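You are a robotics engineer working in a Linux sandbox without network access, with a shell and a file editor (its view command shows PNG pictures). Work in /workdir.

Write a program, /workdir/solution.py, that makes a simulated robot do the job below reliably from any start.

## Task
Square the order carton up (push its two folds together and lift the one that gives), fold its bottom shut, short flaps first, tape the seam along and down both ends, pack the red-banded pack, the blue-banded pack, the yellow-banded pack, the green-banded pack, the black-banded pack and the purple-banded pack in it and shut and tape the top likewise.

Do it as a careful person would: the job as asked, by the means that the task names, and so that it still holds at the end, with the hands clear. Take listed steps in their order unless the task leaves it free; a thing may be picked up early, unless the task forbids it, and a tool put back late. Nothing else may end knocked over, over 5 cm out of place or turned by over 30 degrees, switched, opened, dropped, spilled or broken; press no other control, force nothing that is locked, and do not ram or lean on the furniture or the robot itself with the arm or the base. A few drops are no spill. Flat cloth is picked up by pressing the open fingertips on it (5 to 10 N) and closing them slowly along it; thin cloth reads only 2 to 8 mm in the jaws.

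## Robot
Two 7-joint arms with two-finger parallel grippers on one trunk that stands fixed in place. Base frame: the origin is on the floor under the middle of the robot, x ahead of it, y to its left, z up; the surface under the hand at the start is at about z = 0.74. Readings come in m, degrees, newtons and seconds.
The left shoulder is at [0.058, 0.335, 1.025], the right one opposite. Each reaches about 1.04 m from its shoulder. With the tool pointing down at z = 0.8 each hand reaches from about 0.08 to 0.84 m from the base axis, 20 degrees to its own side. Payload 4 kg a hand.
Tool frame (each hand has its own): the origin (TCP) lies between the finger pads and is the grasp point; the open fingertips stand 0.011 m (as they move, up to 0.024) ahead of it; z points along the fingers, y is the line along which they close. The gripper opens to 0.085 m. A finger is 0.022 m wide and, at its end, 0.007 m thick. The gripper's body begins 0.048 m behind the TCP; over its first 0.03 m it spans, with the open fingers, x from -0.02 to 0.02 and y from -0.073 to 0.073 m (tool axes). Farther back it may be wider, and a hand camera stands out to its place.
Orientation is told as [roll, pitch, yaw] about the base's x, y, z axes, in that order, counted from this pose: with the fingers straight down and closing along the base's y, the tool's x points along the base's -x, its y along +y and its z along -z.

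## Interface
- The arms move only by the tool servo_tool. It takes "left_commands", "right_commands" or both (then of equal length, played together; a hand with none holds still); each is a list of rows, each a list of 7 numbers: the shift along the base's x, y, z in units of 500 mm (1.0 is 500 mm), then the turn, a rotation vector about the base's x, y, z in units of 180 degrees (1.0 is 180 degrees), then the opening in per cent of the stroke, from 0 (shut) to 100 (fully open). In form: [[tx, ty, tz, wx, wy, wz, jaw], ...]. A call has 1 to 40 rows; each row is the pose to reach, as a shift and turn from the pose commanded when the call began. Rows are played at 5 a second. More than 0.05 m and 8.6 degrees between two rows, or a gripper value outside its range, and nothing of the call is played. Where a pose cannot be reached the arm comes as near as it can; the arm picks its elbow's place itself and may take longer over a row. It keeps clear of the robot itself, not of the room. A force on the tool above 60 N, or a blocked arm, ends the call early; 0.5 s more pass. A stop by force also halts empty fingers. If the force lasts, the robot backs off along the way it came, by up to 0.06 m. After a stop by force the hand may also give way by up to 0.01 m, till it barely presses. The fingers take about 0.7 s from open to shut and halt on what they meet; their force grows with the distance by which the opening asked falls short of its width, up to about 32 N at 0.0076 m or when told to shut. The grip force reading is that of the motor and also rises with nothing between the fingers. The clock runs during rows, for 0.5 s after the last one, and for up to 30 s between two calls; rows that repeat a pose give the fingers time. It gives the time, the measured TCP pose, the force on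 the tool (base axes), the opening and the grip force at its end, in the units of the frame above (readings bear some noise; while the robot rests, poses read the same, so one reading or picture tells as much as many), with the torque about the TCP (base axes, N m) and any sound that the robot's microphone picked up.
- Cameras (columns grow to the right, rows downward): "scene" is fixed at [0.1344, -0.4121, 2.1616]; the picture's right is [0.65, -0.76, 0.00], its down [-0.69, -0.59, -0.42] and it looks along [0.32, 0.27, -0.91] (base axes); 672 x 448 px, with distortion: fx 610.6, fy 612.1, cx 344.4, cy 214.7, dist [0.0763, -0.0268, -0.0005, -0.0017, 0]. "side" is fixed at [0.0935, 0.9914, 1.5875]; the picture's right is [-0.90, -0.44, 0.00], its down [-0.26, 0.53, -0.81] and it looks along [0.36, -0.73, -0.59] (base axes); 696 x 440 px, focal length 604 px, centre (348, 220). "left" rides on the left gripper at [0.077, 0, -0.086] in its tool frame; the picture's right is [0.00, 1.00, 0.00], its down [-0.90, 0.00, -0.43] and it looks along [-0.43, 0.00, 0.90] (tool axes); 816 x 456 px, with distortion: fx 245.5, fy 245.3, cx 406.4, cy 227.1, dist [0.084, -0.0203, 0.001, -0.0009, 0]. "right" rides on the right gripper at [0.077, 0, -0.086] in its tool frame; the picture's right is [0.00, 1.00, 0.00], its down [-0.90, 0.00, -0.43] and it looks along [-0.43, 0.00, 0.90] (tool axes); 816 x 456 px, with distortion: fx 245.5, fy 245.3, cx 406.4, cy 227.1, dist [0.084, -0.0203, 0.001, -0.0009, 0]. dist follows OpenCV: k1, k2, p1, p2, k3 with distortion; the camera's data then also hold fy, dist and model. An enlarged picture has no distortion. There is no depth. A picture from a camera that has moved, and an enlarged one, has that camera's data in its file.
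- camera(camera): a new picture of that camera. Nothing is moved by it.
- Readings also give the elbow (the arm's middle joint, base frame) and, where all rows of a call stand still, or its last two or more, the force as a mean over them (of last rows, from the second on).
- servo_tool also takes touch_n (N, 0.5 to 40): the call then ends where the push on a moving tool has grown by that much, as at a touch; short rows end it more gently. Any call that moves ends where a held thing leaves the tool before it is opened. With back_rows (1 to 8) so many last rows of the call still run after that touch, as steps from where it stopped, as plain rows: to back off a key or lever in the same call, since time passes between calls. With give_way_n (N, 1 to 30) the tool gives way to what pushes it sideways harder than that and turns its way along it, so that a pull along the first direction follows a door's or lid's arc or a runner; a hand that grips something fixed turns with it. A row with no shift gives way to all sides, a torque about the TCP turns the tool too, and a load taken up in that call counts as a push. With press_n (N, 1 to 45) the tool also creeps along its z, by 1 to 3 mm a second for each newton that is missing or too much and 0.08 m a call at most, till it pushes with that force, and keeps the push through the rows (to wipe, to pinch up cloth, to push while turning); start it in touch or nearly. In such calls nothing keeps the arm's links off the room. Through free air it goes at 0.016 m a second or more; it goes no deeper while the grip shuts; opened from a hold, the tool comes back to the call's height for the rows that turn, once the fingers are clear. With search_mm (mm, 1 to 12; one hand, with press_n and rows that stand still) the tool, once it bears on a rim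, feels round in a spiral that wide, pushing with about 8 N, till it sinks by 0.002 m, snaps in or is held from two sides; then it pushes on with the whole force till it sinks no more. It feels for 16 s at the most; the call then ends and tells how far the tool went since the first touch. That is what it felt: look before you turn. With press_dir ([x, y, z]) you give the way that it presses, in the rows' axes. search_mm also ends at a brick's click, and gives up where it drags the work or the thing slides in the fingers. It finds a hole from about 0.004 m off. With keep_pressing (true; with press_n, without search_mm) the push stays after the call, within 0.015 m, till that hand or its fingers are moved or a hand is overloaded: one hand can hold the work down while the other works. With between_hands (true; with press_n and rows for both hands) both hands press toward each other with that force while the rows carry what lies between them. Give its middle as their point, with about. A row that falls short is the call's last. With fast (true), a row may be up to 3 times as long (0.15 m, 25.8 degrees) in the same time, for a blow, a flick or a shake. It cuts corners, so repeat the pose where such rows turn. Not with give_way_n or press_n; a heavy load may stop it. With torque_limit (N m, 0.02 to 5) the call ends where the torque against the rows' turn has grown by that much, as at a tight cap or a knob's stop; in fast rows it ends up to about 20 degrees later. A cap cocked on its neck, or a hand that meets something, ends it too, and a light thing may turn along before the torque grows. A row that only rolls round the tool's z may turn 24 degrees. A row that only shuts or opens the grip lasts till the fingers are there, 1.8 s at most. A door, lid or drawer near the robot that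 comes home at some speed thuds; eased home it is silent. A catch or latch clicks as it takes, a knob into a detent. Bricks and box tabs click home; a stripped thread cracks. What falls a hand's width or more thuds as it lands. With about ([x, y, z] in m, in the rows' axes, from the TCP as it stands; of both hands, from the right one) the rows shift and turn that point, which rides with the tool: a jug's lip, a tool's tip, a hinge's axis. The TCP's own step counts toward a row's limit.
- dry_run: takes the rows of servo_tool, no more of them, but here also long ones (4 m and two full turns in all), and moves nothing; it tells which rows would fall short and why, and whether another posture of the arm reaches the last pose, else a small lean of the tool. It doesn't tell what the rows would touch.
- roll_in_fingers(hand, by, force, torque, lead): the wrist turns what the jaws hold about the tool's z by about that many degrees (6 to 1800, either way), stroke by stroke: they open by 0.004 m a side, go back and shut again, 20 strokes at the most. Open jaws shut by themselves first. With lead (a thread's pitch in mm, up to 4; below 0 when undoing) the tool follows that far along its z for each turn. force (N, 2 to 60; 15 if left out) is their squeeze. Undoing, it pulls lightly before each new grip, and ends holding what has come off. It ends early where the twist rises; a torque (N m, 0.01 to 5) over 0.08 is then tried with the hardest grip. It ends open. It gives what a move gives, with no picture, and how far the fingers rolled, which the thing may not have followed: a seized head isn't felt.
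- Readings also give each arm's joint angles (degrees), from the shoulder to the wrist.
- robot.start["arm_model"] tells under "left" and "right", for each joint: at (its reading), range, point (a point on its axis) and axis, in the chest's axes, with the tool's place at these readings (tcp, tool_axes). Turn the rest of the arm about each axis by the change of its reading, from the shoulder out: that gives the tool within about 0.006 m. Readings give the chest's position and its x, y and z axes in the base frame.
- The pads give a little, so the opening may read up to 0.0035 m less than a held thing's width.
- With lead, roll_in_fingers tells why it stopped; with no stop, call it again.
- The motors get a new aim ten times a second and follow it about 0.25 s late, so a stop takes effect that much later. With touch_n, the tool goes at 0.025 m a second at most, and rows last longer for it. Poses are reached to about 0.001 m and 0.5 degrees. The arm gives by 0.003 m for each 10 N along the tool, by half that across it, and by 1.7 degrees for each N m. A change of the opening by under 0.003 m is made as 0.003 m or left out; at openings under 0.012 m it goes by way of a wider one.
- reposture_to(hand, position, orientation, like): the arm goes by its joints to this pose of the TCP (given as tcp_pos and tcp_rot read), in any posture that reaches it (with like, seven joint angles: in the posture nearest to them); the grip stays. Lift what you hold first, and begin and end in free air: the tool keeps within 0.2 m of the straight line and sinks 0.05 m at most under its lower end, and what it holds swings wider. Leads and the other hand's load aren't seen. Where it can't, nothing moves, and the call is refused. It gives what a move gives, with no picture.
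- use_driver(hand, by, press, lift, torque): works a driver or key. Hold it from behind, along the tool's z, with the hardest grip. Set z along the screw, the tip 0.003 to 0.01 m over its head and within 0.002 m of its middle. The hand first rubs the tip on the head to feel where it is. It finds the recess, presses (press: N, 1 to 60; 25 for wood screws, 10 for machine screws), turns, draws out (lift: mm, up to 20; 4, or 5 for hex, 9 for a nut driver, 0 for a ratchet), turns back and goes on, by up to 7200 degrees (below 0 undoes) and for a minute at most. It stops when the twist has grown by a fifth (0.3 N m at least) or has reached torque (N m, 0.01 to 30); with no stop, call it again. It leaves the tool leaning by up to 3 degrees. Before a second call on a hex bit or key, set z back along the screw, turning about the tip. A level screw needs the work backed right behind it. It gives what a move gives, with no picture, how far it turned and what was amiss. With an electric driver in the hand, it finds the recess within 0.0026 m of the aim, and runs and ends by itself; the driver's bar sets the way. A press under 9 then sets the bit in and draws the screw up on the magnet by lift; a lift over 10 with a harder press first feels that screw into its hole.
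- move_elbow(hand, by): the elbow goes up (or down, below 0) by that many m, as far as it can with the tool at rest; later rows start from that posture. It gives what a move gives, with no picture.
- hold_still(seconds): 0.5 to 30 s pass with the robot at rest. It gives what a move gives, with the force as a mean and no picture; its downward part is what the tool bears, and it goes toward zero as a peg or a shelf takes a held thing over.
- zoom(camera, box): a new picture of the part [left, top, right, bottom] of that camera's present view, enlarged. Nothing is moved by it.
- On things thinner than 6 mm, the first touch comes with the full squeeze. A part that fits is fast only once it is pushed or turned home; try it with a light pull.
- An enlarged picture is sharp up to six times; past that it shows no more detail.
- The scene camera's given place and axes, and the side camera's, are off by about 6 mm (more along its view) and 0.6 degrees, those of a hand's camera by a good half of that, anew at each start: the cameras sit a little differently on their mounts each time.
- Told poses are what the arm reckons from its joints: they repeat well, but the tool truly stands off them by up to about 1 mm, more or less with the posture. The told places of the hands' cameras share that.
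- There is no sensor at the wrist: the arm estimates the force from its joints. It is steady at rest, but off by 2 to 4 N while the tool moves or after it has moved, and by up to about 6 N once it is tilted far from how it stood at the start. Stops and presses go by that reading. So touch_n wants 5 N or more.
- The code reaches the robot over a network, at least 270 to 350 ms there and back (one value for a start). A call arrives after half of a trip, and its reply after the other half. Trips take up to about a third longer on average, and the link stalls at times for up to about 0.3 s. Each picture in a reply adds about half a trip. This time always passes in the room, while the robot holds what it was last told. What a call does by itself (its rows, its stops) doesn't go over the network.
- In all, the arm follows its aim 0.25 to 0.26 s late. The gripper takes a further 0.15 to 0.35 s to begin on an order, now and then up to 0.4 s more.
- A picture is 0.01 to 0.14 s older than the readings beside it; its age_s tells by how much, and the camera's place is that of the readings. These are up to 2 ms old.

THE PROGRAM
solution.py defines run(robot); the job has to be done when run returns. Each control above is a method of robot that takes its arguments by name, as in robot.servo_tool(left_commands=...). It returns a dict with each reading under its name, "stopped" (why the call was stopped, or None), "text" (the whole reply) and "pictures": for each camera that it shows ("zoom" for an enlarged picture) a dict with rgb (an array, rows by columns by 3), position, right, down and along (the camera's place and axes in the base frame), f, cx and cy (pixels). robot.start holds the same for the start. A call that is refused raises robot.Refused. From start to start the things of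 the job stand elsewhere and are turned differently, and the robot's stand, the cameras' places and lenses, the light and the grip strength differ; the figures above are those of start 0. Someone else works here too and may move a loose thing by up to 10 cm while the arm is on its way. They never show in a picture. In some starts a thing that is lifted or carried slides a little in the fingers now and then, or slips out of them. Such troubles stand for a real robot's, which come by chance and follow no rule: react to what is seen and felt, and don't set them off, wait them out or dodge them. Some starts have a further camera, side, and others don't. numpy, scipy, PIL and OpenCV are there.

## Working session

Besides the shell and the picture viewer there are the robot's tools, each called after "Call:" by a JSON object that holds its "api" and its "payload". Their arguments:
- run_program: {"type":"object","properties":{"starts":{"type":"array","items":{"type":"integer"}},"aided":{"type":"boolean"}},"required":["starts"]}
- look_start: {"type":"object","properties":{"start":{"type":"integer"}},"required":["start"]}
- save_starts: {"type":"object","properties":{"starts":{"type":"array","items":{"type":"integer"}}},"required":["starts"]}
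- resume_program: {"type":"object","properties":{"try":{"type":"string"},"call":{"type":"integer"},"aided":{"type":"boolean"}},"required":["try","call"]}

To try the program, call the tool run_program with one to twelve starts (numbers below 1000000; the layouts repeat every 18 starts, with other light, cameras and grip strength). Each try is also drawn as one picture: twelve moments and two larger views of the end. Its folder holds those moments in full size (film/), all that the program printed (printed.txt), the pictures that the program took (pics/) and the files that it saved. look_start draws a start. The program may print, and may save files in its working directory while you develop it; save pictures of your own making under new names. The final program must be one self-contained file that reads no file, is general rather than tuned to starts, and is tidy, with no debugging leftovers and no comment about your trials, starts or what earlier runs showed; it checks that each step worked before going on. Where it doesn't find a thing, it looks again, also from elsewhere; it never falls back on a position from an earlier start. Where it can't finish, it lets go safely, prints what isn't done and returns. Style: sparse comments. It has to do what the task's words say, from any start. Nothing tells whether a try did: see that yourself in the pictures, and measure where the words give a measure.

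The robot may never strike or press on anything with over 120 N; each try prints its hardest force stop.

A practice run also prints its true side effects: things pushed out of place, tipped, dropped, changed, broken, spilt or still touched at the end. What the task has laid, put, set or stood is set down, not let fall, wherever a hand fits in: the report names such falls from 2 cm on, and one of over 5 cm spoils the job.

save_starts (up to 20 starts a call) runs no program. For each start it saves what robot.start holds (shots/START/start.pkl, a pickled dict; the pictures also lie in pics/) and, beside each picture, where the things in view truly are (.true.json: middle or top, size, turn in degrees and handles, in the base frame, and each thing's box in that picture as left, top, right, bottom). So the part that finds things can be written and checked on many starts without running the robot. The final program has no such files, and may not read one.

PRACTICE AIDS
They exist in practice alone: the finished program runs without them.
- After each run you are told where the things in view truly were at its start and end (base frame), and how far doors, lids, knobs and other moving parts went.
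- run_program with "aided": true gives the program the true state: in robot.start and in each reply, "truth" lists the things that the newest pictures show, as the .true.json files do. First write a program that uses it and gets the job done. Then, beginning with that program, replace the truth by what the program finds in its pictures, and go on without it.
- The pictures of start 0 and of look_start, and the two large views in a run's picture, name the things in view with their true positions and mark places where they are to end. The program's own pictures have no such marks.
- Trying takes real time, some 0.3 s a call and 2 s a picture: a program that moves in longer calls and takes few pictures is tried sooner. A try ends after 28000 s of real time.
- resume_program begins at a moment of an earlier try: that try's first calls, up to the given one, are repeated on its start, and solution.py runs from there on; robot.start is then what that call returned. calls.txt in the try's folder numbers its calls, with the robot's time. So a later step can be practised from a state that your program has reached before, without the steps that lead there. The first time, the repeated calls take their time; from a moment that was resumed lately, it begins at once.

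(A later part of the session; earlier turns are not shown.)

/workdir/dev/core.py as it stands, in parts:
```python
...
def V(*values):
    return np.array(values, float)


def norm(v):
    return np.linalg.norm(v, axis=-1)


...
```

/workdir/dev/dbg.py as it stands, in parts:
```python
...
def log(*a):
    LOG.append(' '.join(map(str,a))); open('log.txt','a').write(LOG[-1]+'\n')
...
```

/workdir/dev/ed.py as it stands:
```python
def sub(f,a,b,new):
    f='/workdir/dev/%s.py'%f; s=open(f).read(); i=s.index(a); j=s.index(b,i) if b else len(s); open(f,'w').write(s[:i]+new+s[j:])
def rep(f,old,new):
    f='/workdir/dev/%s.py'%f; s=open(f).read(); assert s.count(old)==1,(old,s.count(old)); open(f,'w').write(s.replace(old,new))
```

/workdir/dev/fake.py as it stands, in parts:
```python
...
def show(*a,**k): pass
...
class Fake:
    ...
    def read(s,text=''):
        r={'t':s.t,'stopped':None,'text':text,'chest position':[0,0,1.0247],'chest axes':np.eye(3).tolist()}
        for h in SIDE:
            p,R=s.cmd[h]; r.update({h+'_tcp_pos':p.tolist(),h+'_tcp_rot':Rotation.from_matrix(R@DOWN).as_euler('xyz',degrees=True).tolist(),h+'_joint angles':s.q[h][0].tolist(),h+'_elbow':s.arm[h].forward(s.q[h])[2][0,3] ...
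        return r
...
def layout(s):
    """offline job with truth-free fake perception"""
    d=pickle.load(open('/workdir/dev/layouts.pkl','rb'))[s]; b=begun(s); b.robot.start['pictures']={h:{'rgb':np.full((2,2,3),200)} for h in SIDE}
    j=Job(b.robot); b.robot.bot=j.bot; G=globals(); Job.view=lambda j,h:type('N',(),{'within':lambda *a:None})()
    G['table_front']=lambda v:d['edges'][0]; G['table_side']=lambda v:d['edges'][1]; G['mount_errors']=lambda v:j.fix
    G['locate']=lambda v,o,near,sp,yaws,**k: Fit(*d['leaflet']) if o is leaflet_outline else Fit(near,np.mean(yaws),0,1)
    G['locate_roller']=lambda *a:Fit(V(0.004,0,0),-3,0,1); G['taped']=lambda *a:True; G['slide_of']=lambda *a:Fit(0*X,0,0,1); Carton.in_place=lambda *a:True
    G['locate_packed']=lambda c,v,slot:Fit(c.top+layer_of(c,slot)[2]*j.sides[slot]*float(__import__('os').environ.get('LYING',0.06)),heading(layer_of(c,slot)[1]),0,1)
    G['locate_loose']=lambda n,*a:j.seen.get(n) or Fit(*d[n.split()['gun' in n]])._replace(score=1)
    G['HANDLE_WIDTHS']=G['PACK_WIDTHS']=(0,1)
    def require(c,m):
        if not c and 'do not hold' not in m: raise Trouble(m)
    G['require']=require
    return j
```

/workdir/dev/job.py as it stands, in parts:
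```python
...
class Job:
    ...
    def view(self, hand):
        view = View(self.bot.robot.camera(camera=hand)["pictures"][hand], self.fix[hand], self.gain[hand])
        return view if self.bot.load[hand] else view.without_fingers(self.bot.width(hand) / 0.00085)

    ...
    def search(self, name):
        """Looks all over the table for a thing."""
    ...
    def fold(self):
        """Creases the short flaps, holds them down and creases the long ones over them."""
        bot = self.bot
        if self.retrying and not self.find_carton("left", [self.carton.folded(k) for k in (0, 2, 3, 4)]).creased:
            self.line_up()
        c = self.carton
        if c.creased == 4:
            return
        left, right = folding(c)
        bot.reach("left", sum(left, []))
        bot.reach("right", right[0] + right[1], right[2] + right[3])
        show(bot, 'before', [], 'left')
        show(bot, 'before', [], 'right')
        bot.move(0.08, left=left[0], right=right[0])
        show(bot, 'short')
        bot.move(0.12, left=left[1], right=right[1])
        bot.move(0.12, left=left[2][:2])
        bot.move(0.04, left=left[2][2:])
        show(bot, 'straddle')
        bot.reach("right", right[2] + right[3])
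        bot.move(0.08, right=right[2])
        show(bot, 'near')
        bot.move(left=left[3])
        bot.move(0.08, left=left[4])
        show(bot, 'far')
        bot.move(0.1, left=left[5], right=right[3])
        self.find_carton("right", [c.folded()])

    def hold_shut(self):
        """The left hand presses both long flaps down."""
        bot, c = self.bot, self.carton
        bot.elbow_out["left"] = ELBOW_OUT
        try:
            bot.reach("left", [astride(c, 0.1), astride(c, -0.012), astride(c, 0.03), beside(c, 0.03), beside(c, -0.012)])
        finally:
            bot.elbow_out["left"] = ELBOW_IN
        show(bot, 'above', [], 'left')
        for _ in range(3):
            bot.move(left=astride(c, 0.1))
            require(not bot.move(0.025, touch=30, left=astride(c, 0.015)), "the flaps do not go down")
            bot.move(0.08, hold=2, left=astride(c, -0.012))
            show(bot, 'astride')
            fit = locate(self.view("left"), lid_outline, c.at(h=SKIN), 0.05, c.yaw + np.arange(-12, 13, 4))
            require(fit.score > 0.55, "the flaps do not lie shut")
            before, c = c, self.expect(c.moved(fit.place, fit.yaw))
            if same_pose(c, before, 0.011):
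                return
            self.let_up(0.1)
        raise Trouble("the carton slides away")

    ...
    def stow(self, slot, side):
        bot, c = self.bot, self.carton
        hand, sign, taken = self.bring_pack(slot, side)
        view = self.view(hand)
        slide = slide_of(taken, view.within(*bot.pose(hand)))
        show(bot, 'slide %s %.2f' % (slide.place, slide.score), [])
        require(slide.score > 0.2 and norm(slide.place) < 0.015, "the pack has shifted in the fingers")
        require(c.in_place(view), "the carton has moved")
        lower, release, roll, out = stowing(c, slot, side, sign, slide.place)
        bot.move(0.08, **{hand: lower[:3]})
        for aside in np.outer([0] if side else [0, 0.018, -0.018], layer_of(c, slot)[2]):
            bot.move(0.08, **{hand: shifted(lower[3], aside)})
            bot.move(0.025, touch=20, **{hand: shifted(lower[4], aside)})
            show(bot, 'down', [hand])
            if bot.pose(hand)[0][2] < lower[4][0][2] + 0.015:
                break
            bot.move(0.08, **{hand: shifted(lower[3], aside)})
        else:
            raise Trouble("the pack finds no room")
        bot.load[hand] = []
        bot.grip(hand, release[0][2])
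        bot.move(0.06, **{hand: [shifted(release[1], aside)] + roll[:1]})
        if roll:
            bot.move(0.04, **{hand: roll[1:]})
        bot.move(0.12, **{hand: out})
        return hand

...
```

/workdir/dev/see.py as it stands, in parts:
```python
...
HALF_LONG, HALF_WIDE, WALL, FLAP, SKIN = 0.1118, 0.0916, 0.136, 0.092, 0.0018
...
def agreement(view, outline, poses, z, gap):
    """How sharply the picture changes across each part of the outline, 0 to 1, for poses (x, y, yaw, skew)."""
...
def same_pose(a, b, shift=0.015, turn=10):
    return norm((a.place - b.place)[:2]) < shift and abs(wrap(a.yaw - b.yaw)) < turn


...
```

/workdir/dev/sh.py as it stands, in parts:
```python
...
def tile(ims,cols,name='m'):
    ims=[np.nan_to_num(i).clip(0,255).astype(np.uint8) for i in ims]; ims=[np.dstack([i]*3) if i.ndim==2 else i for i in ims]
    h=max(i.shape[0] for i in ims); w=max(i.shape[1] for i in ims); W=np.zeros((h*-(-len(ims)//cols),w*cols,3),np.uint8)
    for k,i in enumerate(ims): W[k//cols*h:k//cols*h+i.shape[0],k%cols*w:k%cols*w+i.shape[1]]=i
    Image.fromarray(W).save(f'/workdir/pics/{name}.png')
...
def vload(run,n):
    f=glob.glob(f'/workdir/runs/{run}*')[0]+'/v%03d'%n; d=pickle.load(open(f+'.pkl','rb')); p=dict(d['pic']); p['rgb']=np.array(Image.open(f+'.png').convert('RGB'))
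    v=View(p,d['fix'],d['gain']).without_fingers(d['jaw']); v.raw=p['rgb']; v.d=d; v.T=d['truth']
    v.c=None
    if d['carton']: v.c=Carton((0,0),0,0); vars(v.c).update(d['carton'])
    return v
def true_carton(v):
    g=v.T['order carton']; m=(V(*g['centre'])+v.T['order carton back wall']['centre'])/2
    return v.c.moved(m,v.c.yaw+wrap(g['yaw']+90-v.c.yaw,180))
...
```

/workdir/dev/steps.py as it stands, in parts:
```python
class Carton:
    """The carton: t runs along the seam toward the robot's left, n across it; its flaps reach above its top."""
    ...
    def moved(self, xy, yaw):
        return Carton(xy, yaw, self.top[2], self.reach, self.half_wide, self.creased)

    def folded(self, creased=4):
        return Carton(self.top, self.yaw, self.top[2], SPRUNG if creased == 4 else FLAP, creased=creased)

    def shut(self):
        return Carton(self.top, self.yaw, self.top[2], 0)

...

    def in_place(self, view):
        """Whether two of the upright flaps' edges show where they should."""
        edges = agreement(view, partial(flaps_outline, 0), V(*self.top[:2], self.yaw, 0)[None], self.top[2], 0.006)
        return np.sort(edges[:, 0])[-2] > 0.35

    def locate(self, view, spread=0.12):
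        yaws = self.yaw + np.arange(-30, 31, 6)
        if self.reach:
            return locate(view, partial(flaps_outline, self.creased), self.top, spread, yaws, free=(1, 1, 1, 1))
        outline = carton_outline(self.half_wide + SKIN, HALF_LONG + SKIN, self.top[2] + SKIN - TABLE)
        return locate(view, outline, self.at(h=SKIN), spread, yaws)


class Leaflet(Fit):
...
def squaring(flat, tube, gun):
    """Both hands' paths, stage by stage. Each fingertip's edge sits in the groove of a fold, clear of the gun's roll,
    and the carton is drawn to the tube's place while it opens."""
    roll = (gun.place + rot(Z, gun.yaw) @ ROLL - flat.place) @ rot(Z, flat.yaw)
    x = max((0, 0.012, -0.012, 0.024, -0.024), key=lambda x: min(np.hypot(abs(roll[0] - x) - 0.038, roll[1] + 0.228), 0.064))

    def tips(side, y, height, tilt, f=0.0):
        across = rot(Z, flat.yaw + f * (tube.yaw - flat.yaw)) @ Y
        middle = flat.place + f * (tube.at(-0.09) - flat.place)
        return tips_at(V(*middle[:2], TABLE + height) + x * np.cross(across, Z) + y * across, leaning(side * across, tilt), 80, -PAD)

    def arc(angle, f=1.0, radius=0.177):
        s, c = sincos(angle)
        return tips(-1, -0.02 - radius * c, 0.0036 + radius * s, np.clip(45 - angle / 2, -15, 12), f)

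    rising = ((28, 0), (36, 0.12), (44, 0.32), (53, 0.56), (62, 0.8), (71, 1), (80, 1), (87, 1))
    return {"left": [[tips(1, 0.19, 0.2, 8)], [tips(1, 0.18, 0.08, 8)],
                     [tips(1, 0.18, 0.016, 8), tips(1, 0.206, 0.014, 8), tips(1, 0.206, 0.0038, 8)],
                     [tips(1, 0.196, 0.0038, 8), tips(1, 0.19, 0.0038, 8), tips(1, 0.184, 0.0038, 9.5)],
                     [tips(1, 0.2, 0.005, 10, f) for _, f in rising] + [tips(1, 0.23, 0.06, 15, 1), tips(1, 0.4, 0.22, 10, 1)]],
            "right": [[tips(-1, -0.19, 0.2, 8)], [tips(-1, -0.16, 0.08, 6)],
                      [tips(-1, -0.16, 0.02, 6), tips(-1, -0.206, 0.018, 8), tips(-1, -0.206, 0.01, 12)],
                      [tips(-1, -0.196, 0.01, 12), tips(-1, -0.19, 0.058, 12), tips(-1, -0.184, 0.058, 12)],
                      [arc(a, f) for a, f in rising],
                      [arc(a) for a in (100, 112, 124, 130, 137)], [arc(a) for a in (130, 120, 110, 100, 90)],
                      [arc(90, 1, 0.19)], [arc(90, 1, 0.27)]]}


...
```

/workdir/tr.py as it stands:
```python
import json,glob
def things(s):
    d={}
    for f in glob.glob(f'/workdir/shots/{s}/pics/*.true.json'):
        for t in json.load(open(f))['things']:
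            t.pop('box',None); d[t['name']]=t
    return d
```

Call:
{"api": "run_program", "payload": {"starts": [114,116,118,122,124,125], "aided": true}}

```text
start 114: the program ran to its end; ended at 626 s after 187 calls; force stops 0; side effects: none; picture: runs/065_start114/film.png
truly, at the start (base frame, m): order carton middle [0.535, 0.097, 0.742], turned -85.0 degrees; red-banded pack middle [0.404, 0.358, 0.765], turned 6.0 degrees; order carton inside top [0.473, 0.091, 0.833], turned -85.0 degrees; blue-banded pack middle [0.492, 0.326, 0.765], turned 0.0 degrees; yellow-banded pack middle [0.575, 0.321, 0.765], turned 2.0 degrees; green-banded pack middle [0.708, 0.309, 0.765], turned -2.0 degrees; black-banded pack middle [0.471, -0.497, 0.765], turned 95.0 degrees; purple-banded pack middle [0.758, -0.469, 0.765], turned 72.0 degrees; order carton back wall middle [0.552, -0.083, 0.752], turned to 178.0 degrees (shut 90.0, open 0.0); order carton back bottom flap middle [0.438, -0.093, 0.752], turned to 0.0 degrees (shut 90.0, open 0.0); order carton back top flap middle [0.665, -0.072, 0.752], turned to 0.0 degrees (shut 90.0, open 0.0); red tape gun middle [0.588, -0.32, 0.769], turned -2.0 degrees; order carton left wall middle [0.533, 0.117, 0.749], turned to 2.0 degrees (shut 90.0, open 0.0); order carton front bottom flap middle [0.421, 0.086, 0.742], turned to 0.0 degrees (shut 90.0, open 0.0); order carton left bottom flap middle [0.423, 0.106, 0.749], turned to 0.0 degrees (shut 90.0, open 0.0); order carton front top flap middle [0.648, 0.107, 0.742], turned to 0.0 degrees (shut 90.0, open 0.0)
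truly, at the end (base frame, m): order carton middle [0.573, -0.054, 0.81], turned 174.0 degrees; red-banded pack middle [0.404, 0.358, 0.765], turned 6.0 degrees; order carton inside top [0.582, 0.037, 0.748], turned 174.0 degrees; blue-banded pack middle [0.492, 0.326, 0.765], turned 0.0 degrees; yellow-banded pack middle [0.575, 0.325, 0.765], turned 1.0 degrees; green-banded pack middle [0.708, 0.309, 0.765], turned -2.0 degrees; black-banded pack middle [0.471, -0.497, 0.765], turned 95.0 degrees; purple-banded pack middle [0.758, -0.469, 0.765], turned 72.0 degrees; order carton right top flap middle [0.468, 0.048, 0.92], turned to 0.1 degrees (shut 90.0, open 0.0); order carton front top flap middle [0.573, -0.054, 0.924], turned to 0.4 degrees (shut 90.0, open 0.0); order carton back top flap middle [0.586, 0.128, 0.924], turned to 1.2 degrees (shut 90.0, open 0.0); order carton left top flap middle [0.691, 0.026, 0.92], turned to -0.0 degrees (shut 90.0, open 0.0); order carton right wall middle [0.468, 0.049, 0.81], turned to 88.4 degrees (shut 90.0, open 0.0); order carton back wall middle [0.586, 0.129, 0.81], turned to 91.6 degrees (shut 90.0, open 0.0); red tape gun middle [0.604, -0.321, 0.769], turned -3.0 degrees; order carton left wall middle [0.691, 0.026, 0.81], turned to 88.4 degrees (shut 90.0, open 0.0)
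truly, parts that move: order carton back wall turns from 90 (shut) to 0 (open) degrees: 178 at the start, 45 to 178 on the way, 91.6 at the end; order carton back bottom flap turns from 90 (shut) to 0 (open) degrees: 0 at the start, 0 to 90.3 on the way, 90.1 at the end; order carton back top flap turns from 90 (shut) to 0 (open) degrees: 0 at the start, 0 to 2.7 on the way, 1.2 at the end; order carton left wall turns from 90 (shut) to 0 (open) degrees: 2 at the start, 2 to 135 on the way, 88.4 at the end; order carton front bottom flap turns from 90 (shut) to 0 (open) degrees: 0 at the start, 0 to 90.4 on the way, 90.1 at the end; order carton left bottom flap turns from 90 (shut) to 0 (open) degrees: 0 at the start, -0.2 to 99.4 on the way, 89.8 at the end; order carton front top flap turns from 90 (shut) to 0 (open) degrees: 0 at the start, -0.5 to 0.9 on the way, 0.4 at the end; order carton left top flap turns from 90 (shut) to 0 (open) degrees: 0 at the start, 0 to 0 on the way, -0 at the end
7@170 troubles 0

start 116: the program ran to its end; ended at 548 s after 159 calls; force stops 0; side effects: none; picture: runs/065_start116/film.png
truly, at the start (base frame, m): order carton middle [0.567, 0.004, 0.742], turned -66.0 degrees; red-banded pack middle [0.455, 0.279, 0.765], turned 2.0 degrees; order carton inside top [0.51, -0.021, 0.833], turned -66.0 degrees; blue-banded pack middle [0.542, 0.276, 0.765], turned 0.0 degrees; yellow-banded pack middle [0.63, 0.32, 0.765], turned 1.0 degrees; green-banded pack middle [0.771, 0.156, 0.765], turned -16.0 degrees; black-banded pack middle [0.517, -0.532, 0.765], turned 109.0 degrees; purple-banded pack middle [0.745, -0.553, 0.765], turned 113.0 degrees; order carton back bottom flap middle [0.535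, -0.207, 0.752], turned to 0.0 degrees (shut 90.0, open 0.0); red tape gun middle [0.61, -0.349, 0.769], turned -2.0 degrees; order carton left wall middle [0.559, 0.022, 0.749], turned to 2.0 degrees (shut 90.0, open 0.0); order carton left top flap middle [0.66, 0.066, 0.749], turned to 0.0 degrees (shut 90.0, open 0.0); order carton back wall middle [0.639, -0.161, 0.752], turned to 178.0 degrees (shut 90.0, open 0.0); order carton left bottom flap middle [0.458, -0.022, 0.749], turned to 0.0 degrees (shut 90.0, open 0.0); order carton front top flap middle [0.672, 0.049, 0.742], turned to 0.0 degrees (shut 90.0, open 0.0); order carton front bottom flap middle [0.463, -0.042, 0.742], turned to 0.0 degrees (shut 90.0, open 0.0)
truly, at the end (base frame, m): order carton middle [0.581, -0.061, 0.81], turned 175.0 degrees; red-banded pack middle [0.455, 0.279, 0.765], turned 2.0 degrees; order carton inside top [0.589, 0.03, 0.748], turned 175.0 degrees; blue-banded pack middle [0.542, 0.276, 0.765], turned 0.0 degrees; yellow-banded pack middle [0.63, 0.32, 0.765], turned 1.0 degrees; green-banded pack middle [0.789, 0.152, 0.766], turned 170.0 degrees; black-banded pack middle [0.517, -0.532, 0.765], turned 109.0 degrees; purple-banded pack middle [0.745, -0.553, 0.765], turned 113.0 degrees; order carton right top flap middle [0.475, 0.04, 0.92], turned to 0.0 degrees (shut 90.0, open 0.0); order carton front top flap middle [0.581, -0.061, 0.924], turned to 0.4 degrees (shut 90.0, open 0.0); order carton back top flap middle [0.592, 0.121, 0.924], turned to 1.3 degrees (shut 90.0, open 0.0); order carton left top flap middle [0.698, 0.02, 0.92], turned to 0.0 degrees (shut 90.0, open 0.0); order carton right wall middle [0.475, 0.041, 0.81], turned to 88.0 degrees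 (shut 90.0, open 0.0); order carton back wall middle [0.592, 0.122, 0.81], turned to 92.0 degrees (shut 90.0, open 0.0); red tape gun middle [0.607, -0.361, 0.769], turned -6.0 degrees; order carton left wall middle [0.698, 0.02, 0.81], turned to 88.0 degrees (shut 90.0, open 0.0)
truly, parts that move: order carton back bottom flap turns from 90 (shut) to 0 (open) degrees: 0 at the start, 0 to 90.3 on the way, 90.1 at the end; order carton left wall turns from 90 (shut) to 0 (open) degrees: 2 at the start, 2 to 135 on the way, 88 at the end; order carton left top flap turns from 90 (shut) to 0 (open) degrees: 0 at the start, 0 to 0 on the way, 0 at the end; order carton back wall turns from 90 (shut) to 0 (open) degrees: 178 at the start, 45 to 178 on the way, 92 at the end; order carton left bottom flap turns from 90 (shut) to 0 (open) degrees: 0 at the start, -0.3 to 99.6 on the way, 89.8 at the end; order carton front top flap turns from 90 (shut) to 0 (open) degrees: 0 at the start, -0.5 to 1 on the way, 0.4 at the end; order carton front bottom flap turns from 90 (shut) to 0 (open) degrees: 0 at the start, 0 to 90.4 on the way, 90.1 at the end; order carton back top flap turns from 90 (shut) to 0 (open) degrees: 0 at the start, 0 to 1.8 on the way, 1.3 at the end
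7@147 troubles 0

start 118: the program ran to its end; ended at 582 s after 167 calls; force stops 0; side effects: none; picture: runs/065_start118/film.png
truly, at the start (base frame, m): order carton middle [0.638, 0.141, 0.742], turned -86.0 degrees; red-banded pack middle [0.502, 0.329, 0.765], turned 8.0 degrees; order carton inside top [0.576, 0.137, 0.833], turned -86.0 degrees; blue-banded pack middle [0.594, 0.392, 0.765], turned 2.0 degrees; yellow-banded pack middle [0.677, 0.376, 0.765], turned 0.0 degrees; green-banded pack middle [0.855, 0.371, 0.765], turned -24.0 degrees; black-banded pack middle [0.559, -0.432, 0.765], turned 68.0 degrees; purple-banded pack middle [0.773, -0.429, 0.765], turned 71.0 degrees; order carton left bottom flap middle [0.527, 0.154, 0.749], turned to 0.0 degrees (shut 90.0, open 0.0); order carton front bottom flap middle [0.524, 0.134, 0.742], turned to 0.0 degrees (shut 90.0, open 0.0); order carton left wall middle [0.637, 0.161, 0.749], turned to 2.0 degrees (shut 90.0, open 0.0); order carton back bottom flap middle [0.536, -0.046, 0.752], turned to 0.0 degrees (shut 90.0, open 0.0); order carton left top flap middle [0.746, 0.168, 0.749], turned to 0.0 degrees (shut 90.0, open 0.0); order carton front top flap middle [0.751, 0.148, 0.742], turned to 0.0 degrees (shut 90.0, open 0.0); red tape gun middle [0.633, -0.243, 0.769], turned -14.0 degrees; order carton back wall middle [0.649, -0.038, 0.752], turned to 178.0 degrees (shut 90.0, open 0.0)
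truly, at the end (base frame, m): order carton middle [0.582, -0.062, 0.81], turned 175.0 degrees; red-banded pack middle [0.502, 0.329, 0.765], turned 8.0 degrees; order carton inside top [0.59, 0.029, 0.748], turned 175.0 degrees; blue-banded pack middle [0.594, 0.392, 0.765], turned 2.0 degrees; yellow-banded pack middle [0.677, 0.376, 0.765], turned 0.0 degrees; green-banded pack middle [0.855, 0.371, 0.765], turned -24.0 degrees; black-banded pack middle [0.559, -0.432, 0.765], turned 68.0 degrees; purple-banded pack middle [0.773, -0.429, 0.765], turned 71.0 degrees; order carton right top flap middle [0.477, 0.039, 0.92], turned to 0.0 degrees (shut 90.0, open 0.0); order carton front top flap middle [0.582, -0.062, 0.924], turned to 0.1 degrees (shut 90.0, open 0.0); order carton back top flap middle [0.594, 0.12, 0.924], turned to 1.0 degrees (shut 90.0, open 0.0); order carton left top flap middle [0.699, 0.02, 0.92], turned to 0.0 degrees (shut 90.0, open 0.0); order carton right wall middle [0.477, 0.039, 0.81], turned to 88.5 degrees (shut 90.0, open 0.0); order carton back wall middle [0.594, 0.121, 0.81], turned to 91.5 degrees (shut 90.0, open 0.0); order carton left wall middle [0.699, 0.02, 0.81], turned to 88.5 degrees (shut 90.0, open 0.0); order carton right bottom flap middle [0.522, 0.036, 0.745], turned to 89.8 degrees (shut 90.0, open 0.0)
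truly, parts that move: order carton left bottom flap turns from 90 (shut) to 0 (open) degrees: 0 at the start, 0 to 99.8 on the way, 89.8 at the end; order carton front bottom flap turns from 90 (shut) to 0 (open) degrees: 0 at the start, 0 to 90.4 on the way, 90.1 at the end; order carton left wall turns from 90 (shut) to 0 (open) degrees: 2 at the start, 2 to 135 on the way, 88.5 at the end; order carton back bottom flap turns from 90 (shut) to 0 (open) degrees: 0 at the start, 0 to 90.3 on the way, 90 at the end; order carton left top flap turns from 90 (shut) to 0 (open) degrees: 0 at the start, 0 to 0 on the way, 0 at the end; order carton front top flap turns from 90 (shut) to 0 (open) degrees: 0 at the start, -0.6 to 1.5 on the way, 0.1 at the end; order carton back wall turns from 90 (shut) to 0 (open) degrees: 178 at the start, 45 to 178 on the way, 91.5 at the end; order carton right bottom flap turns from 90 (shut) to 0 (open) degrees: -0 at the start, -0 to 102 on the way, 89.8 at the end
7@151 troubles 0

start 122: the program ran to its end; ended at 585 s after 178 calls; force stops 0; side effects: none; picture: runs/065_start122/film.png
truly, at the start (base frame, m): order carton middle [0.42, 0.114, 0.742], turned -79.0 degrees; red-banded pack middle [0.334, 0.357, 0.765], turned 1.0 degrees; order carton inside top [0.359, 0.101, 0.833], turned -79.0 degrees; blue-banded pack middle [0.441, 0.353, 0.765], turned -2.0 degrees; yellow-banded pack middle [0.527, 0.376, 0.765], turned 0.0 degrees; green-banded pack middle [0.654, 0.318, 0.765], turned 9.0 degrees; black-banded pack middle [0.432, -0.427, 0.765], turned 95.0 degrees; purple-banded pack middle [0.632, -0.423, 0.765], turned 103.0 degrees; order carton back wall middle [0.455, -0.063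, 0.752], turned to 178.0 degrees (shut 90.0, open 0.0); order carton back top flap middle [0.567, -0.04, 0.752], turned to 0.0 degrees (shut 90.0, open 0.0); order carton back bottom flap middle [0.343, -0.085, 0.752], turned to 0.0 degrees (shut 90.0, open 0.0); order carton left top flap middle [0.524, 0.155, 0.749], turned to 0.0 degrees (shut 90.0, open 0.0); order carton left wall middle [0.416, 0.133, 0.749], turned to 2.0 degrees (shut 90.0, open 0.0); order carton front top flap middle [0.531, 0.136, 0.742], turned to 0.0 degrees (shut 90.0, open 0.0); order carton front bottom flap middle [0.308, 0.091, 0.742], turned to 0.0 degrees (shut 90.0, open 0.0); order carton left bottom flap middle [0.308, 0.112, 0.749], turned to 0.0 degrees (shut 90.0, open 0.0)
truly, at the end (base frame, m): order carton middle [0.54, -0.018, 0.81], turned 175.0 degrees; red-banded pack middle [0.334, 0.357, 0.765], turned 1.0 degrees; order carton inside top [0.549, 0.073, 0.748], turned 175.0 degrees; blue-banded pack middle [0.441, 0.353, 0.765], turned -2.0 degrees; yellow-banded pack middle [0.527, 0.376, 0.765], turned 0.0 degrees; green-banded pack middle [0.654, 0.318, 0.765], turned 9.0 degrees; black-banded pack middle [0.432, -0.427, 0.765], turned 95.0 degrees; purple-banded pack middle [0.632, -0.423, 0.765], turned 103.0 degrees; order carton right top flap middle [0.434, 0.084, 0.92], turned to 0.0 degrees (shut 90.0, open 0.0); order carton front top flap middle [0.54, -0.017, 0.924], turned to 0.9 degrees (shut 90.0, open 0.0); order carton back top flap middle [0.551, 0.165, 0.924], turned to 0.9 degrees (shut 90.0, open 0.0); order carton left top flap middle [0.657, 0.063, 0.92], turned to 0.0 degrees (shut 90.0, open 0.0); order carton right wall middle [0.434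, 0.084, 0.81], turned to 87.9 degrees (shut 90.0, open 0.0); order carton back wall middle [0.551, 0.165, 0.81], turned to 92.1 degrees (shut 90.0, open 0.0); red tape gun middle [0.604, -0.29, 0.769], turned -2.0 degrees; order carton left wall middle [0.657, 0.063, 0.81], turned to 87.9 degrees (shut 90.0, open 0.0)
truly, parts that move: order carton back wall turns from 90 (shut) to 0 (open) degrees: 178 at the start, 45 to 178 on the way, 92.1 at the end; order carton back top flap turns from 90 (shut) to 0 (open) degrees: 0 at the start, 0 to 1.5 on the way, 0.9 at the end; order carton back bottom flap turns from 90 (shut) to 0 (open) degrees: 0 at the start, 0 to 90.3 on the way, 90.1 at the end; order carton left top flap turns from 90 (shut) to 0 (open) degrees: 0 at the start, 0 to 0 on the way, 0 at the end; order carton left wall turns from 90 (shut) to 0 (open) degrees: 2 at the start, 2 to 135 on the way, 87.9 at the end; order carton front top flap turns from 90 (shut) to 0 (open) degrees: 0 at the start, 0 to 1.2 on the way, 0.9 at the end; order carton front bottom flap turns from 90 (shut) to 0 (open) degrees: 0 at the start, 0 to 90.4 on the way, 90.1 at the end; order carton left bottom flap turns from 90 (shut) to 0 (open) degrees: 0 at the start, 0 to 100.6 on the way, 89.8 at the end
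7@165 troubles 0

start 124: the program ran to its end; ended at 296 s after 101 calls; force stops 0; side effects: none; picture: runs/065_start124/film.png
truly, at the start (base frame, m): order carton middle [0.57, 0.048, 0.742], turned -93.0 degrees; red-banded pack middle [0.394, 0.338, 0.765], turned -2.0 degrees; order carton inside top [0.508, 0.051, 0.833], turned -93.0 degrees; blue-banded pack middle [0.488, 0.274, 0.765], turned 1.0 degrees; yellow-banded pack middle [0.574, 0.302, 0.765], turned -4.0 degrees; green-banded pack middle [0.757, 0.29, 0.765], turned -26.0 degrees; black-banded pack middle [0.472, -0.446, 0.765], turned 101.0 degrees; purple-banded pack middle [0.733, -0.492, 0.765], turned 85.0 degrees; order carton back bottom flap middle [0.448, -0.126, 0.752], turned to 0.0 degrees (shut 90.0, open 0.0); order carton back wall middle [0.562, -0.132, 0.752], turned to 178.0 degrees (shut 90.0, open 0.0); order carton left bottom flap middle [0.461, 0.073, 0.749], turned to 0.0 degrees (shut 90.0, open 0.0); order carton front bottom flap middle [0.456, 0.053, 0.742], turned to 0.0 degrees (shut 90.0, open 0.0); red tape gun middle [0.58, -0.316, 0.769], turned 1.0 degrees; order carton left wall middle [0.571, 0.068, 0.749], turned to 2.0 degrees (shut 90.0, open 0.0); order carton back top flap middle [0.675, -0.137, 0.752], turned to 0.0 degrees (shut 90.0, open 0.0)
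truly, at the end (base frame, m): order carton middle [0.566, -0.034, 0.742], turned -92.0 degrees; red-banded pack middle [0.394, 0.338, 0.765], turned -2.0 degrees; order carton inside top [0.504, -0.032, 0.833], turned -92.0 degrees; blue-banded pack middle [0.488, 0.274, 0.765], turned 1.0 degrees; yellow-banded pack middle [0.574, 0.302, 0.765], turned -4.0 degrees; green-banded pack middle [0.757, 0.29, 0.765], turned -26.0 degrees; black-banded pack middle [0.472, -0.446, 0.765], turned 101.0 degrees; purple-banded pack middle [0.733, -0.5, 0.766], turned 85.0 degrees; order carton right bottom flap middle [0.45, -0.23, 0.745], turned to 0.0 degrees (shut 90.0, open 0.0); order carton back bottom flap middle [0.447, -0.21, 0.752], turned to 0.1 degrees (shut 90.0, open 0.0); red tape gun middle [0.591, -0.38, 0.769], turned -13.0 degrees; order carton right wall middle [0.56, -0.234, 0.745], turned to 2.0 degrees (shut 90.0, open 0.0); order carton back wall middle [0.56, -0.214, 0.752], turned to 178.0 degrees (shut 90.0, open 0.0); green hose plug middle [0.425, 0.617, 0.748], turned -180.0 degrees; order carton back top flap middle [0.674, -0.217, 0.752], turned to 0.1 degrees (shut 90.0, open 0.0); white hose plug middle [0.505, 0.612, 0.748], turned -180.0 degrees
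truly, parts that move: order carton back bottom flap turns from 90 (shut) to 0 (open) degrees: 0 at the start, 0 to 0.1 on the way, 0.1 at the end; order carton back wall turns from 90 (shut) to 0 (open) degrees: 178 at the start, 178 to 178 on the way, 178 at the end; order carton left bottom flap turns from 90 (shut) to 0 (open) degrees: 0 at the start, 0 to 0.1 on the way, 0.1 at the end; order carton front bottom flap turns from 90 (shut) to 0 (open) degrees: 0 at the start, 0 to 0 on the way, 0 at the end; order carton left wall turns from 90 (shut) to 0 (open) degrees: 2 at the start, 2 to 2 on the way, 2 at the end; order carton back top flap turns from 90 (shut) to 0 (open) degrees: 0 at the start, 0 to 0.1 on the way, 0.1 at the end; order carton left top flap turns from 90 (shut) to 0 (open) degrees: 0 at the start, 0 to 0.1 on the way, 0.1 at the end; order carton front top flap turns from 90 (shut) to 0 (open) degrees: 0 at the start, 0 to 0 on the way, 0 at the end
GAVE UP square the carton
1@18 troubles 5

start 125: the program ran to its end; ended at 577 s after 166 calls; force stops 0; side effects: none; picture: runs/065_start125/film.png
truly, at the start (base frame, m): order carton middle [0.626, 0.047, 0.742], turned -100.0 degrees; red-banded pack middle [0.502, 0.359, 0.765], turned -5.0 degrees; order carton inside top [0.565, 0.058, 0.833], turned -100.0 degrees; blue-banded pack middle [0.592, 0.326, 0.765], turned 0.0 degrees; yellow-banded pack middle [0.68, 0.302, 0.765], turned -1.0 degrees; green-banded pack middle [0.802, 0.348, 0.765], turned 5.0 degrees; black-banded pack middle [0.566, -0.477, 0.765], turned 105.0 degrees; purple-banded pack middle [0.76, -0.479, 0.765], turned 102.0 degrees; order carton back bottom flap middle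 [0.482, -0.109, 0.752], turned to 0.0 degrees (shut 90.0, open 0.0); order carton back wall middle [0.594, -0.13, 0.752], turned to 178.0 degrees (shut 90.0, open 0.0); order carton left bottom flap middle [0.522, 0.087, 0.749], turned to 0.0 degrees (shut 90.0, open 0.0); order carton front bottom flap middle [0.514, 0.067, 0.742], turned to 0.0 degrees (shut 90.0, open 0.0); order carton left wall middle [0.63, 0.067, 0.749], turned to 2.0 degrees (shut 90.0, open 0.0); order carton back top flap middle [0.706, -0.151, 0.752], turned to 0.0 degrees (shut 90.0, open 0.0); red tape gun middle [0.655, -0.329, 0.769], turned 7.0 degrees
truly, at the end (base frame, m): order carton middle [0.579, -0.062, 0.81], turned 175.0 degrees; red-banded pack middle [0.502, 0.359, 0.765], turned -5.0 degrees; order carton inside top [0.587, 0.03, 0.748], turned 175.0 degrees; blue-banded pack middle [0.592, 0.326, 0.765], turned 0.0 degrees; yellow-banded pack middle [0.68, 0.302, 0.765], turned -1.0 degrees; green-banded pack middle [0.802, 0.348, 0.765], turned 5.0 degrees; black-banded pack middle [0.566, -0.477, 0.765], turned 105.0 degrees; purple-banded pack middle [0.76, -0.479, 0.765], turned 102.0 degrees; order carton right top flap middle [0.475, 0.04, 0.92], turned to 0.0 degrees (shut 90.0, open 0.0); order carton front top flap middle [0.579, -0.061, 0.924], turned to 0.5 degrees (shut 90.0, open 0.0); order carton back top flap middle [0.594, 0.12, 0.924], turned to 1.3 degrees (shut 90.0, open 0.0); order carton left top flap middle [0.698, 0.02, 0.92], turned to 0.0 degrees (shut 90.0, open 0.0); order carton right wall middle [0.475, 0.04, 0.81], turned to 89.7 degrees (shut 90.0, open 0.0); order carton back wall middle [0.594, 0.121, 0.81], turned to 90.3 degrees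 (shut 90.0, open 0.0); order carton left wall middle [0.698, 0.02, 0.81], turned to 89.7 degrees (shut 90.0, open 0.0); order carton right bottom flap middle [0.521, 0.036, 0.746], turned to 89.8 degrees (shut 90.0, open 0.0)
truly, parts that move: order carton back bottom flap turns from 90 (shut) to 0 (open) degrees: 0 at the start, 0 to 90.3 on the way, 90.1 at the end; order carton back wall turns from 90 (shut) to 0 (open) degrees: 178 at the start, 45 to 178 on the way, 90.3 at the end; order carton left bottom flap turns from 90 (shut) to 0 (open) degrees: 0 at the start, 0 to 99.5 on the way, 89.8 at the end; order carton front bottom flap turns from 90 (shut) to 0 (open) degrees: 0 at the start, 0 to 90.5 on the way, 90.1 at the end; order carton left wall turns from 90 (shut) to 0 (open) degrees: 2 at the start, 2 to 135 on the way, 89.7 at the end; order carton back top flap turns from 90 (shut) to 0 (open) degrees: 0 at the start, 0 to 1.3 on the way, 1.3 at the end; order carton left top flap turns from 90 (shut) to 0 (open) degrees: 0 at the start, 0 to 0 on the way, 0 at the end; order carton front top flap turns from 90 (shut) to 0 (open) degrees: 0 at the start, -0.6 to 1.3 on the way, 0.5 at the end
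7@152 troubles 0
```

```bash
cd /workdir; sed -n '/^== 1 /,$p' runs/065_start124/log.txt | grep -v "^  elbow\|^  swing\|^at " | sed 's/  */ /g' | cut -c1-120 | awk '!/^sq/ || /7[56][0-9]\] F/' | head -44
```

```text
== 1 square the carton #18 t51
 see #21 l:flat [ 0.568 -0.044] -3/0.0 (68) err [ 2.6 -2.3] -0.3
 see #22 l:flat [ 0.567 -0.041] -4/0.0 (59) err [1.8 0.7] -0.7
sq #25 | l [557 178 759] F[ 0.1 -0.8 1.7] w68 | r [ 532 -257 772] F[ 1.1 3.1 10.6] w69
 moved #26 order ca [0.569, 0.032, 0.742] -93.0 0
sq #26 | l [556 156 758] F[-0.6 2.5 0.5] w68 | r [ 532 -239 812] F[ 1.9 -1.9 0.2] w68
TROUBLE the fingers do not hold the folds square:1250 open_up:1274 require:36
 see #35 l:flat [ 0.561 -0.058] -2/0.0 (73) err [-3.1 -0.6] 0.9
 see #38 l:flat [ 0.566 -0.06 ] -4/0.0 (68) err [ 1.3 -1.8] -0.6
 see #39 l:flat [ 0.565 -0.057] -4/0.0 (65) err [0.9 0.8] -1.1
sq #42 | l [556 162 759] F[0.6 0.9 0.4] w68 | r [ 529 -275 772] F[ 0.9 1.1 13. ] w69
 moved #43 order ca [0.568, 0.016, 0.742] -93.0 0
sq #43 | l [555 141 759] F[0.1 2.1 0.7] w68 | r [ 528 -254 813] F[3.2 0.4 0.5] w68
TROUBLE the fingers do not hold the folds square:1250 open_up:1274 require:36
 see #52 l:flat [ 0.561 -0.075] -2/0.0 (73) err [-2.3 -0.7] 1.1
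 see #55 l:flat [ 0.566 -0.076] -3/0.0 (67) err [ 2.9 -2.3] -0.3
 see #56 l:flat [ 0.565 -0.073] -4/0.0 (65) err [1.6 0.6] -0.6
sq #59 | l [554 146 759] F[ 0.3 -0.3 0.5] w68 | r [ 530 -291 772] F[-2.1 1.4 13.1] w69
 moved #60 order ca [0.568, -0.001, 0.742] -92.0 0
sq #60 | l [554 124 758] F[-0.4 0.8 -0.4] w68 | r [ 529 -271 812] F[ 0.6 -0.3 -0.4] w68
TROUBLE the fingers do not hold the folds square:1250 open_up:1274 require:36
 see #69 l:flat [ 0.561 -0.091] -1/0.0 (73) err [-2.5 -1.1] 0.7
 see #72 l:flat [ 0.567 -0.092] -3/0.0 (68) err [ 3.2 -2.5] -0.7
 see #73 l:flat [ 0.565 -0.09 ] -3/0.0 (65) err [ 1.5 -0.3] -1.3
sq #76 | l [553 128 759] F[0.5 0.6 0.3] w68 | r [ 533 -308 772] F[ 0.2 -0.1 13.4] w69
 moved #77 order ca [0.568, -0.017, 0.742] -92.0 0
sq #77 | l [553 107 758] F[ 1. 0.6 -0.4] w68 | r [ 532 -287 813] F[ 2.2 0.6 -1.4] w68
TROUBLE the fingers do not hold the folds square:1250 open_up:1274 require:36
 see #86 l:flat [ 0.562 -0.107] -1/0.0 (74) err [-2.3 -0.5] 0.9
 see #89 l:flat [ 0.567 -0.109] -3/0.0 (68) err [ 2.8 -2.3] -0.6
 see #90 l:flat [ 0.566 -0.107] -3/0.0 (64) err [ 1.7 -0.1] -1.1
sq #93 | l [553 112 759] F[ 0.1 0.6 -0.3] w68 | r [ 534 -325 772] F[-0.1 1.7 12.3] w69
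 moved #94 order ca [0.566, -0.034, 0.742] -92.0 0
sq #94 | l [552 90 758] F[-0.3 1.4 1. ] w68 | r [ 532 -304 813] F[ 1.7 -0.8 1.1] w68
TROUBLE the fingers do not hold the folds square:1250 open_up:1274 require:36
GAVE UP
```

```bash
cd /workdir && cat > dev/e3.py <<'EOF'
exec(open('dev/ed.py').read())
rep('steps','[tips(1, 0.18, 0.016, 8), tips(1, 0.206, 0.014, 8), tips(1, 0.206, 0.0038, 8)]','[tips(1, 0.18, 0.016, 8), tips(1, 0.212, 0.015, 8), tips(1, 0.212, 0.0038, 8)]')
rep('steps','[tips(-1, -0.16, 0.02, 6), tips(-1, -0.206, 0.018, 8), tips(-1, -0.206, 0.01, 12)]','[tips(-1, -0.16, 0.025, 6), tips(-1, -0.214, 0.025, 8), tips(-1, -0.214, 0.01, 12)]')
rep('steps','roll[1] + 0.228','roll[1] + 0.236')
EOF
python3 dev/e3.py; cat > dev/e2.py <<'EOF'
exec(open('dev/sh.py').read())
import re
ims=[]
for s in (114,116,118,122,125):
    r='065_start%d'%s; L=open(f'runs/{r}/log.txt').read()
    print(s,re.findall(r'press [\d.]+',L),re.findall(r'hold_shut (.*)',L))
    for n in map(int,re.findall(r'before #(\d+)',L)):
        v=vload(r,n); c=true_carton(v)
        print('  before',v.d['hand'],*[agreement(v,partial(flaps_outline,0),V(*(c.top+d)[:2],c.yaw,0)[None],c.top[2],0.006)[:,0].round(2) for d in (0*X,0.03*X)])
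        if s==114: ims.append(v.raw)
    k=int(re.search(r'== 5 .*#(\d+)',L)[1])
    for n in (k,int(re.search(r'above #(\d+)',L)[1])):
        v=vload(r,n); c=true_carton(v); out=''
        for cc in [c.folded(k) for k in (0,2,3,4)]+[c.shut()]:
            f=cc.locate(v); out+=' %d:%.0f/%.0f'%(100*f.score,1000*norm((f.place-c.top)[:2]),f.yaw-c.yaw)
        print('  ',v.d['hand'],out,[v.T['order carton %s bottom flap'%k]['now'] for k in ('front','back')])
        if s==114: ims.append(v.raw)
tile([cv2.resize(i,(612,342)) for i in ims],2)
EOF
python3 dev/e2.py | sed 's/  */ /g'
```

```text
114 ['press 9.5'] ['[0.583 0.04 ] 50/0.0 (81) err [ 1.3 -1.8] 0.0']
 before left [0.33 0.07 0. 0. ] [0.15 0.02 0. 0. ]
 before right [0. 0. 0. 0.] [0. 0. 0. 0.]
 right 17:74/-1 27:72/-0 34:72/0 61:1/0 60:1/-0 [51.7, 43.9]
 left 11:115/37 29:67/0 40:124/-37 49:103/25 58:2/-1 [51.7, 43.9]
116 ['press 12.2'] ['[0.586 0.033] 50/0.0 (80) err [-0.4 0.2] -0.3']
 before left [0.38 0.06 0.04 0.03] [0.09 0.04 0. 0. ]
 before right [0. 0. 0. 0.] [0. 0. 0. 0.]
 right 15:119/3 22:110/0 32:73/-0 67:1/-0 63:1/-0 [51.6, 43.6]
 left 8:56/-29 23:71/-5 29:121/30 42:120/30 61:117/3 [51.6, 43.6]
118 ['press 10.8'] ['[0.588 0.036] 49/0.0 (79) err [0.6 2.4] 0.1']
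 before left [0.46 0.05 0. 0. ] [0.12 0.03 0. 0. ]
 before right [0. 0. 0. 0.] [0. 0. 0. 0.]
 right 17:113/-1 29:70/1 48:71/-1 59:1/-0 62:3/-0 [51.5, 43.2]
 left 15:19/33 26:66/1 42:66/-0 60:4/1 63:3/-0 [51.5, 43.2]
122 ['press 10.9'] ['[0.548 0.074] 49/0.0 (74) err [-0.2 -0.9] -0.6']
 before left [0.56 0.04 0. 0.04] [0.09 0.02 0.04 0. ]
 before right [0. 0. 0. 0.] [0. 0. 0. 0.]
 right 16:121/0 22:112/0 32:115/-2 57:1/0 62:2/0 [51.8, 44.0]
 left 14:87/31 30:67/-0 39:107/-27 50:104/24 60:130/-1 [51.8, 44.0]
125 ['press 11.3'] ['[0.596 0.041] 48/0.0 (75) err [ 1.4 -1.3] 0.0']
 before left [0.41 0.06 0. 0. ] [0.14 0.01 0. 0. ]
 before right [0. 0. 0. 0.] [0. 0. 0. 0.]
 right 17:124/-0 22:125/0 26:1/0 64:3/0 64:3/1 [51.1, 44.0]
 left 13:6/27 31:67/-0 48:68/2 46:110/19 61:115/3 [51.1, 44.0]
```

View /workdir/pics/m.png

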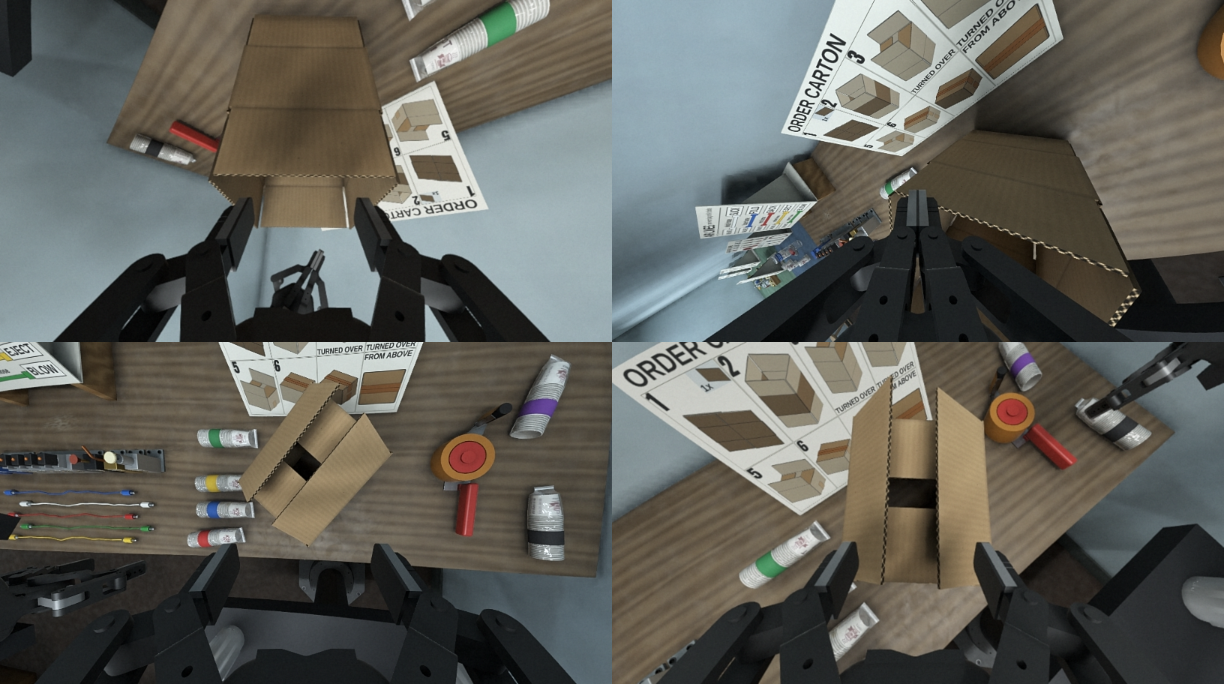

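```bash
cd /workdir && cat > dev/e3.py <<'EOF'
exec(open('dev/ed.py').read())
rep('steps','def in_place(self, view):','def rim_shows(self, view):')
rep('steps','''    def locate(self, view, spread=0.12):
        yaws = self.yaw + np.arange(-30, 31, 6)
''','''    def in_place(self, view):
        fit = self.locate(view, 0.01, 0)
        return fit.score > 0.3 and same_pose(fit, self, 0.012, 5)

    def locate(self, view, spread=0.12, turn=30):
        yaws = self.yaw + np.arange(-turn, turn + 1, 6)
''')
rep('job','require(c.in_place(view), "the carton has moved")','require(c.rim_shows(view), "the carton has moved")')
rep('job','''        show(bot, 'before', [], 'left')
        show(bot, 'before', [], 'right')
''','''        require(Carton(c.top, c.yaw, c.top[2] + FLAP, 0).in_place(self.view("left")) or c.creased, "the carton has moved")
''')
rep('job','''        show(bot, 'above', [], 'left')
''','''        require(c.shut().in_place(self.view("left")), "the carton has moved")
''')
rep('fake','Carton.in_place=lambda','Carton.in_place=Carton.rim_shows=lambda')
EOF
python3 dev/e3.py; cat > dev/e2.py <<'EOF'
exec(open('dev/sh.py').read())
import re
for s in (114,116,118,122,125):
    r='065_start%d'%s; L=open(f'runs/{r}/log.txt').read()
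    for tag,mk in (('before',lambda c:Carton(c.top,c.yaw,c.top[2]+FLAP,0)),('above',lambda c:c.shut()),('above',lambda c:c.folded())):
        v=vload(r,int(re.search(tag+r' #(\d+)',L)[1])); c=true_carton(v); out=''
        for d,a in ((0*X,0),(0.025*c.t,0),(-0.025*c.t,0),(0.025*c.n,0),(-0.025*c.n,0),(0.06*c.t,0),(-0.06*c.t,0),(0.06*c.n,0),(0*X,15)):
            k=mk(c.moved(c.top+d,c.yaw+a)); f=k.locate(v,0.01,0); out+=' %s%d:%.0f/%.0f'%('*'*int(k.in_place(v)),100*f.score,1000*norm((f.place-k.top)[:2]),f.yaw-k.yaw)
        print(s,tag,out)
EOF
python3 dev/e2.py | sed 's/  */ /g'
```

```text
114 before 47:13/-11 49:18/-2 47:30/-12 49:23/7 49:27/-3 *50:12/1 22:29/0 43:25/-1 50:27/7
114 above *59:2/-1 59:27/-1 58:23/-1 59:24/-1 58:26/-1 37:14/1 52:20/-0 *55:6/0 58:2/-16
114 above *47:6/-1 *30:2/1 47:19/-1 47:25/-0 39:25/0 30:33/1 26:6/-1 *41:12/-1 *38:10/-3
116 before *44:3/0 53:18/3 45:27/9 53:18/4 52:19/-2 56:21/1 30:29/-0 31:29/1 53:20/-12
116 above *61:0/-1 61:25/-1 61:25/-1 61:25/-1 61:25/-1 44:20/-0 *53:4/-0 *56:5/-0 61:1/-16
116 above *53:6/0 *50:8/-2 52:24/0 26:10/-11 54:25/0 50:44/-1 24:24/-1 *38:5/-1 *37:10/-2
118 before 52:14/-0 53:13/-0 51:20/-0 52:22/2 52:17/-4 48:16/1 28:27/0 38:18/-10 54:22/-3
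118 above *63:3/-0 63:24/-0 63:27/-0 63:23/-0 58:23/0 41:22/-0 55:36/-0 *52:8/0 63:3/-15
118 above *60:4/1 56:13/-0 60:22/1 60:23/1 60:27/1 56:46/-0 28:3/1 *45:6/-0 56:14/-15
122 before *53:4/-0 53:30/-3 54:21/-5 54:16/7 53:26/-0 43:23/2 35:41/15 53:44/7 51:9/-9
122 above *58:2/-0 58:27/-0 58:23/-0 58:25/-0 58:25/-0 *36:5/0 52:23/1 *56:4/1 58:2/-15
122 above *46:1/0 *47:7/0 46:24/0 46:26/0 46:25/0 24:17/-1 25:7/1 *42:8/-0 41:12/-8
125 before 52:29/4 53:24/2 47:19/-1 53:33/3 54:26/-4 *53:12/-3 26:31/3 42:31/-9 51:24/-5
125 above *58:2/-0 59:26/-0 58:24/-0 58:24/-0 58:26/-0 35:13/1 *49:7/0 *55:5/0 58:1/-15
125 above *45:3/1 *50:6/0 45:22/1 45:25/1 45:26/1 26:25/0 28:14/-1 44:36/1 *41:11/-3
```

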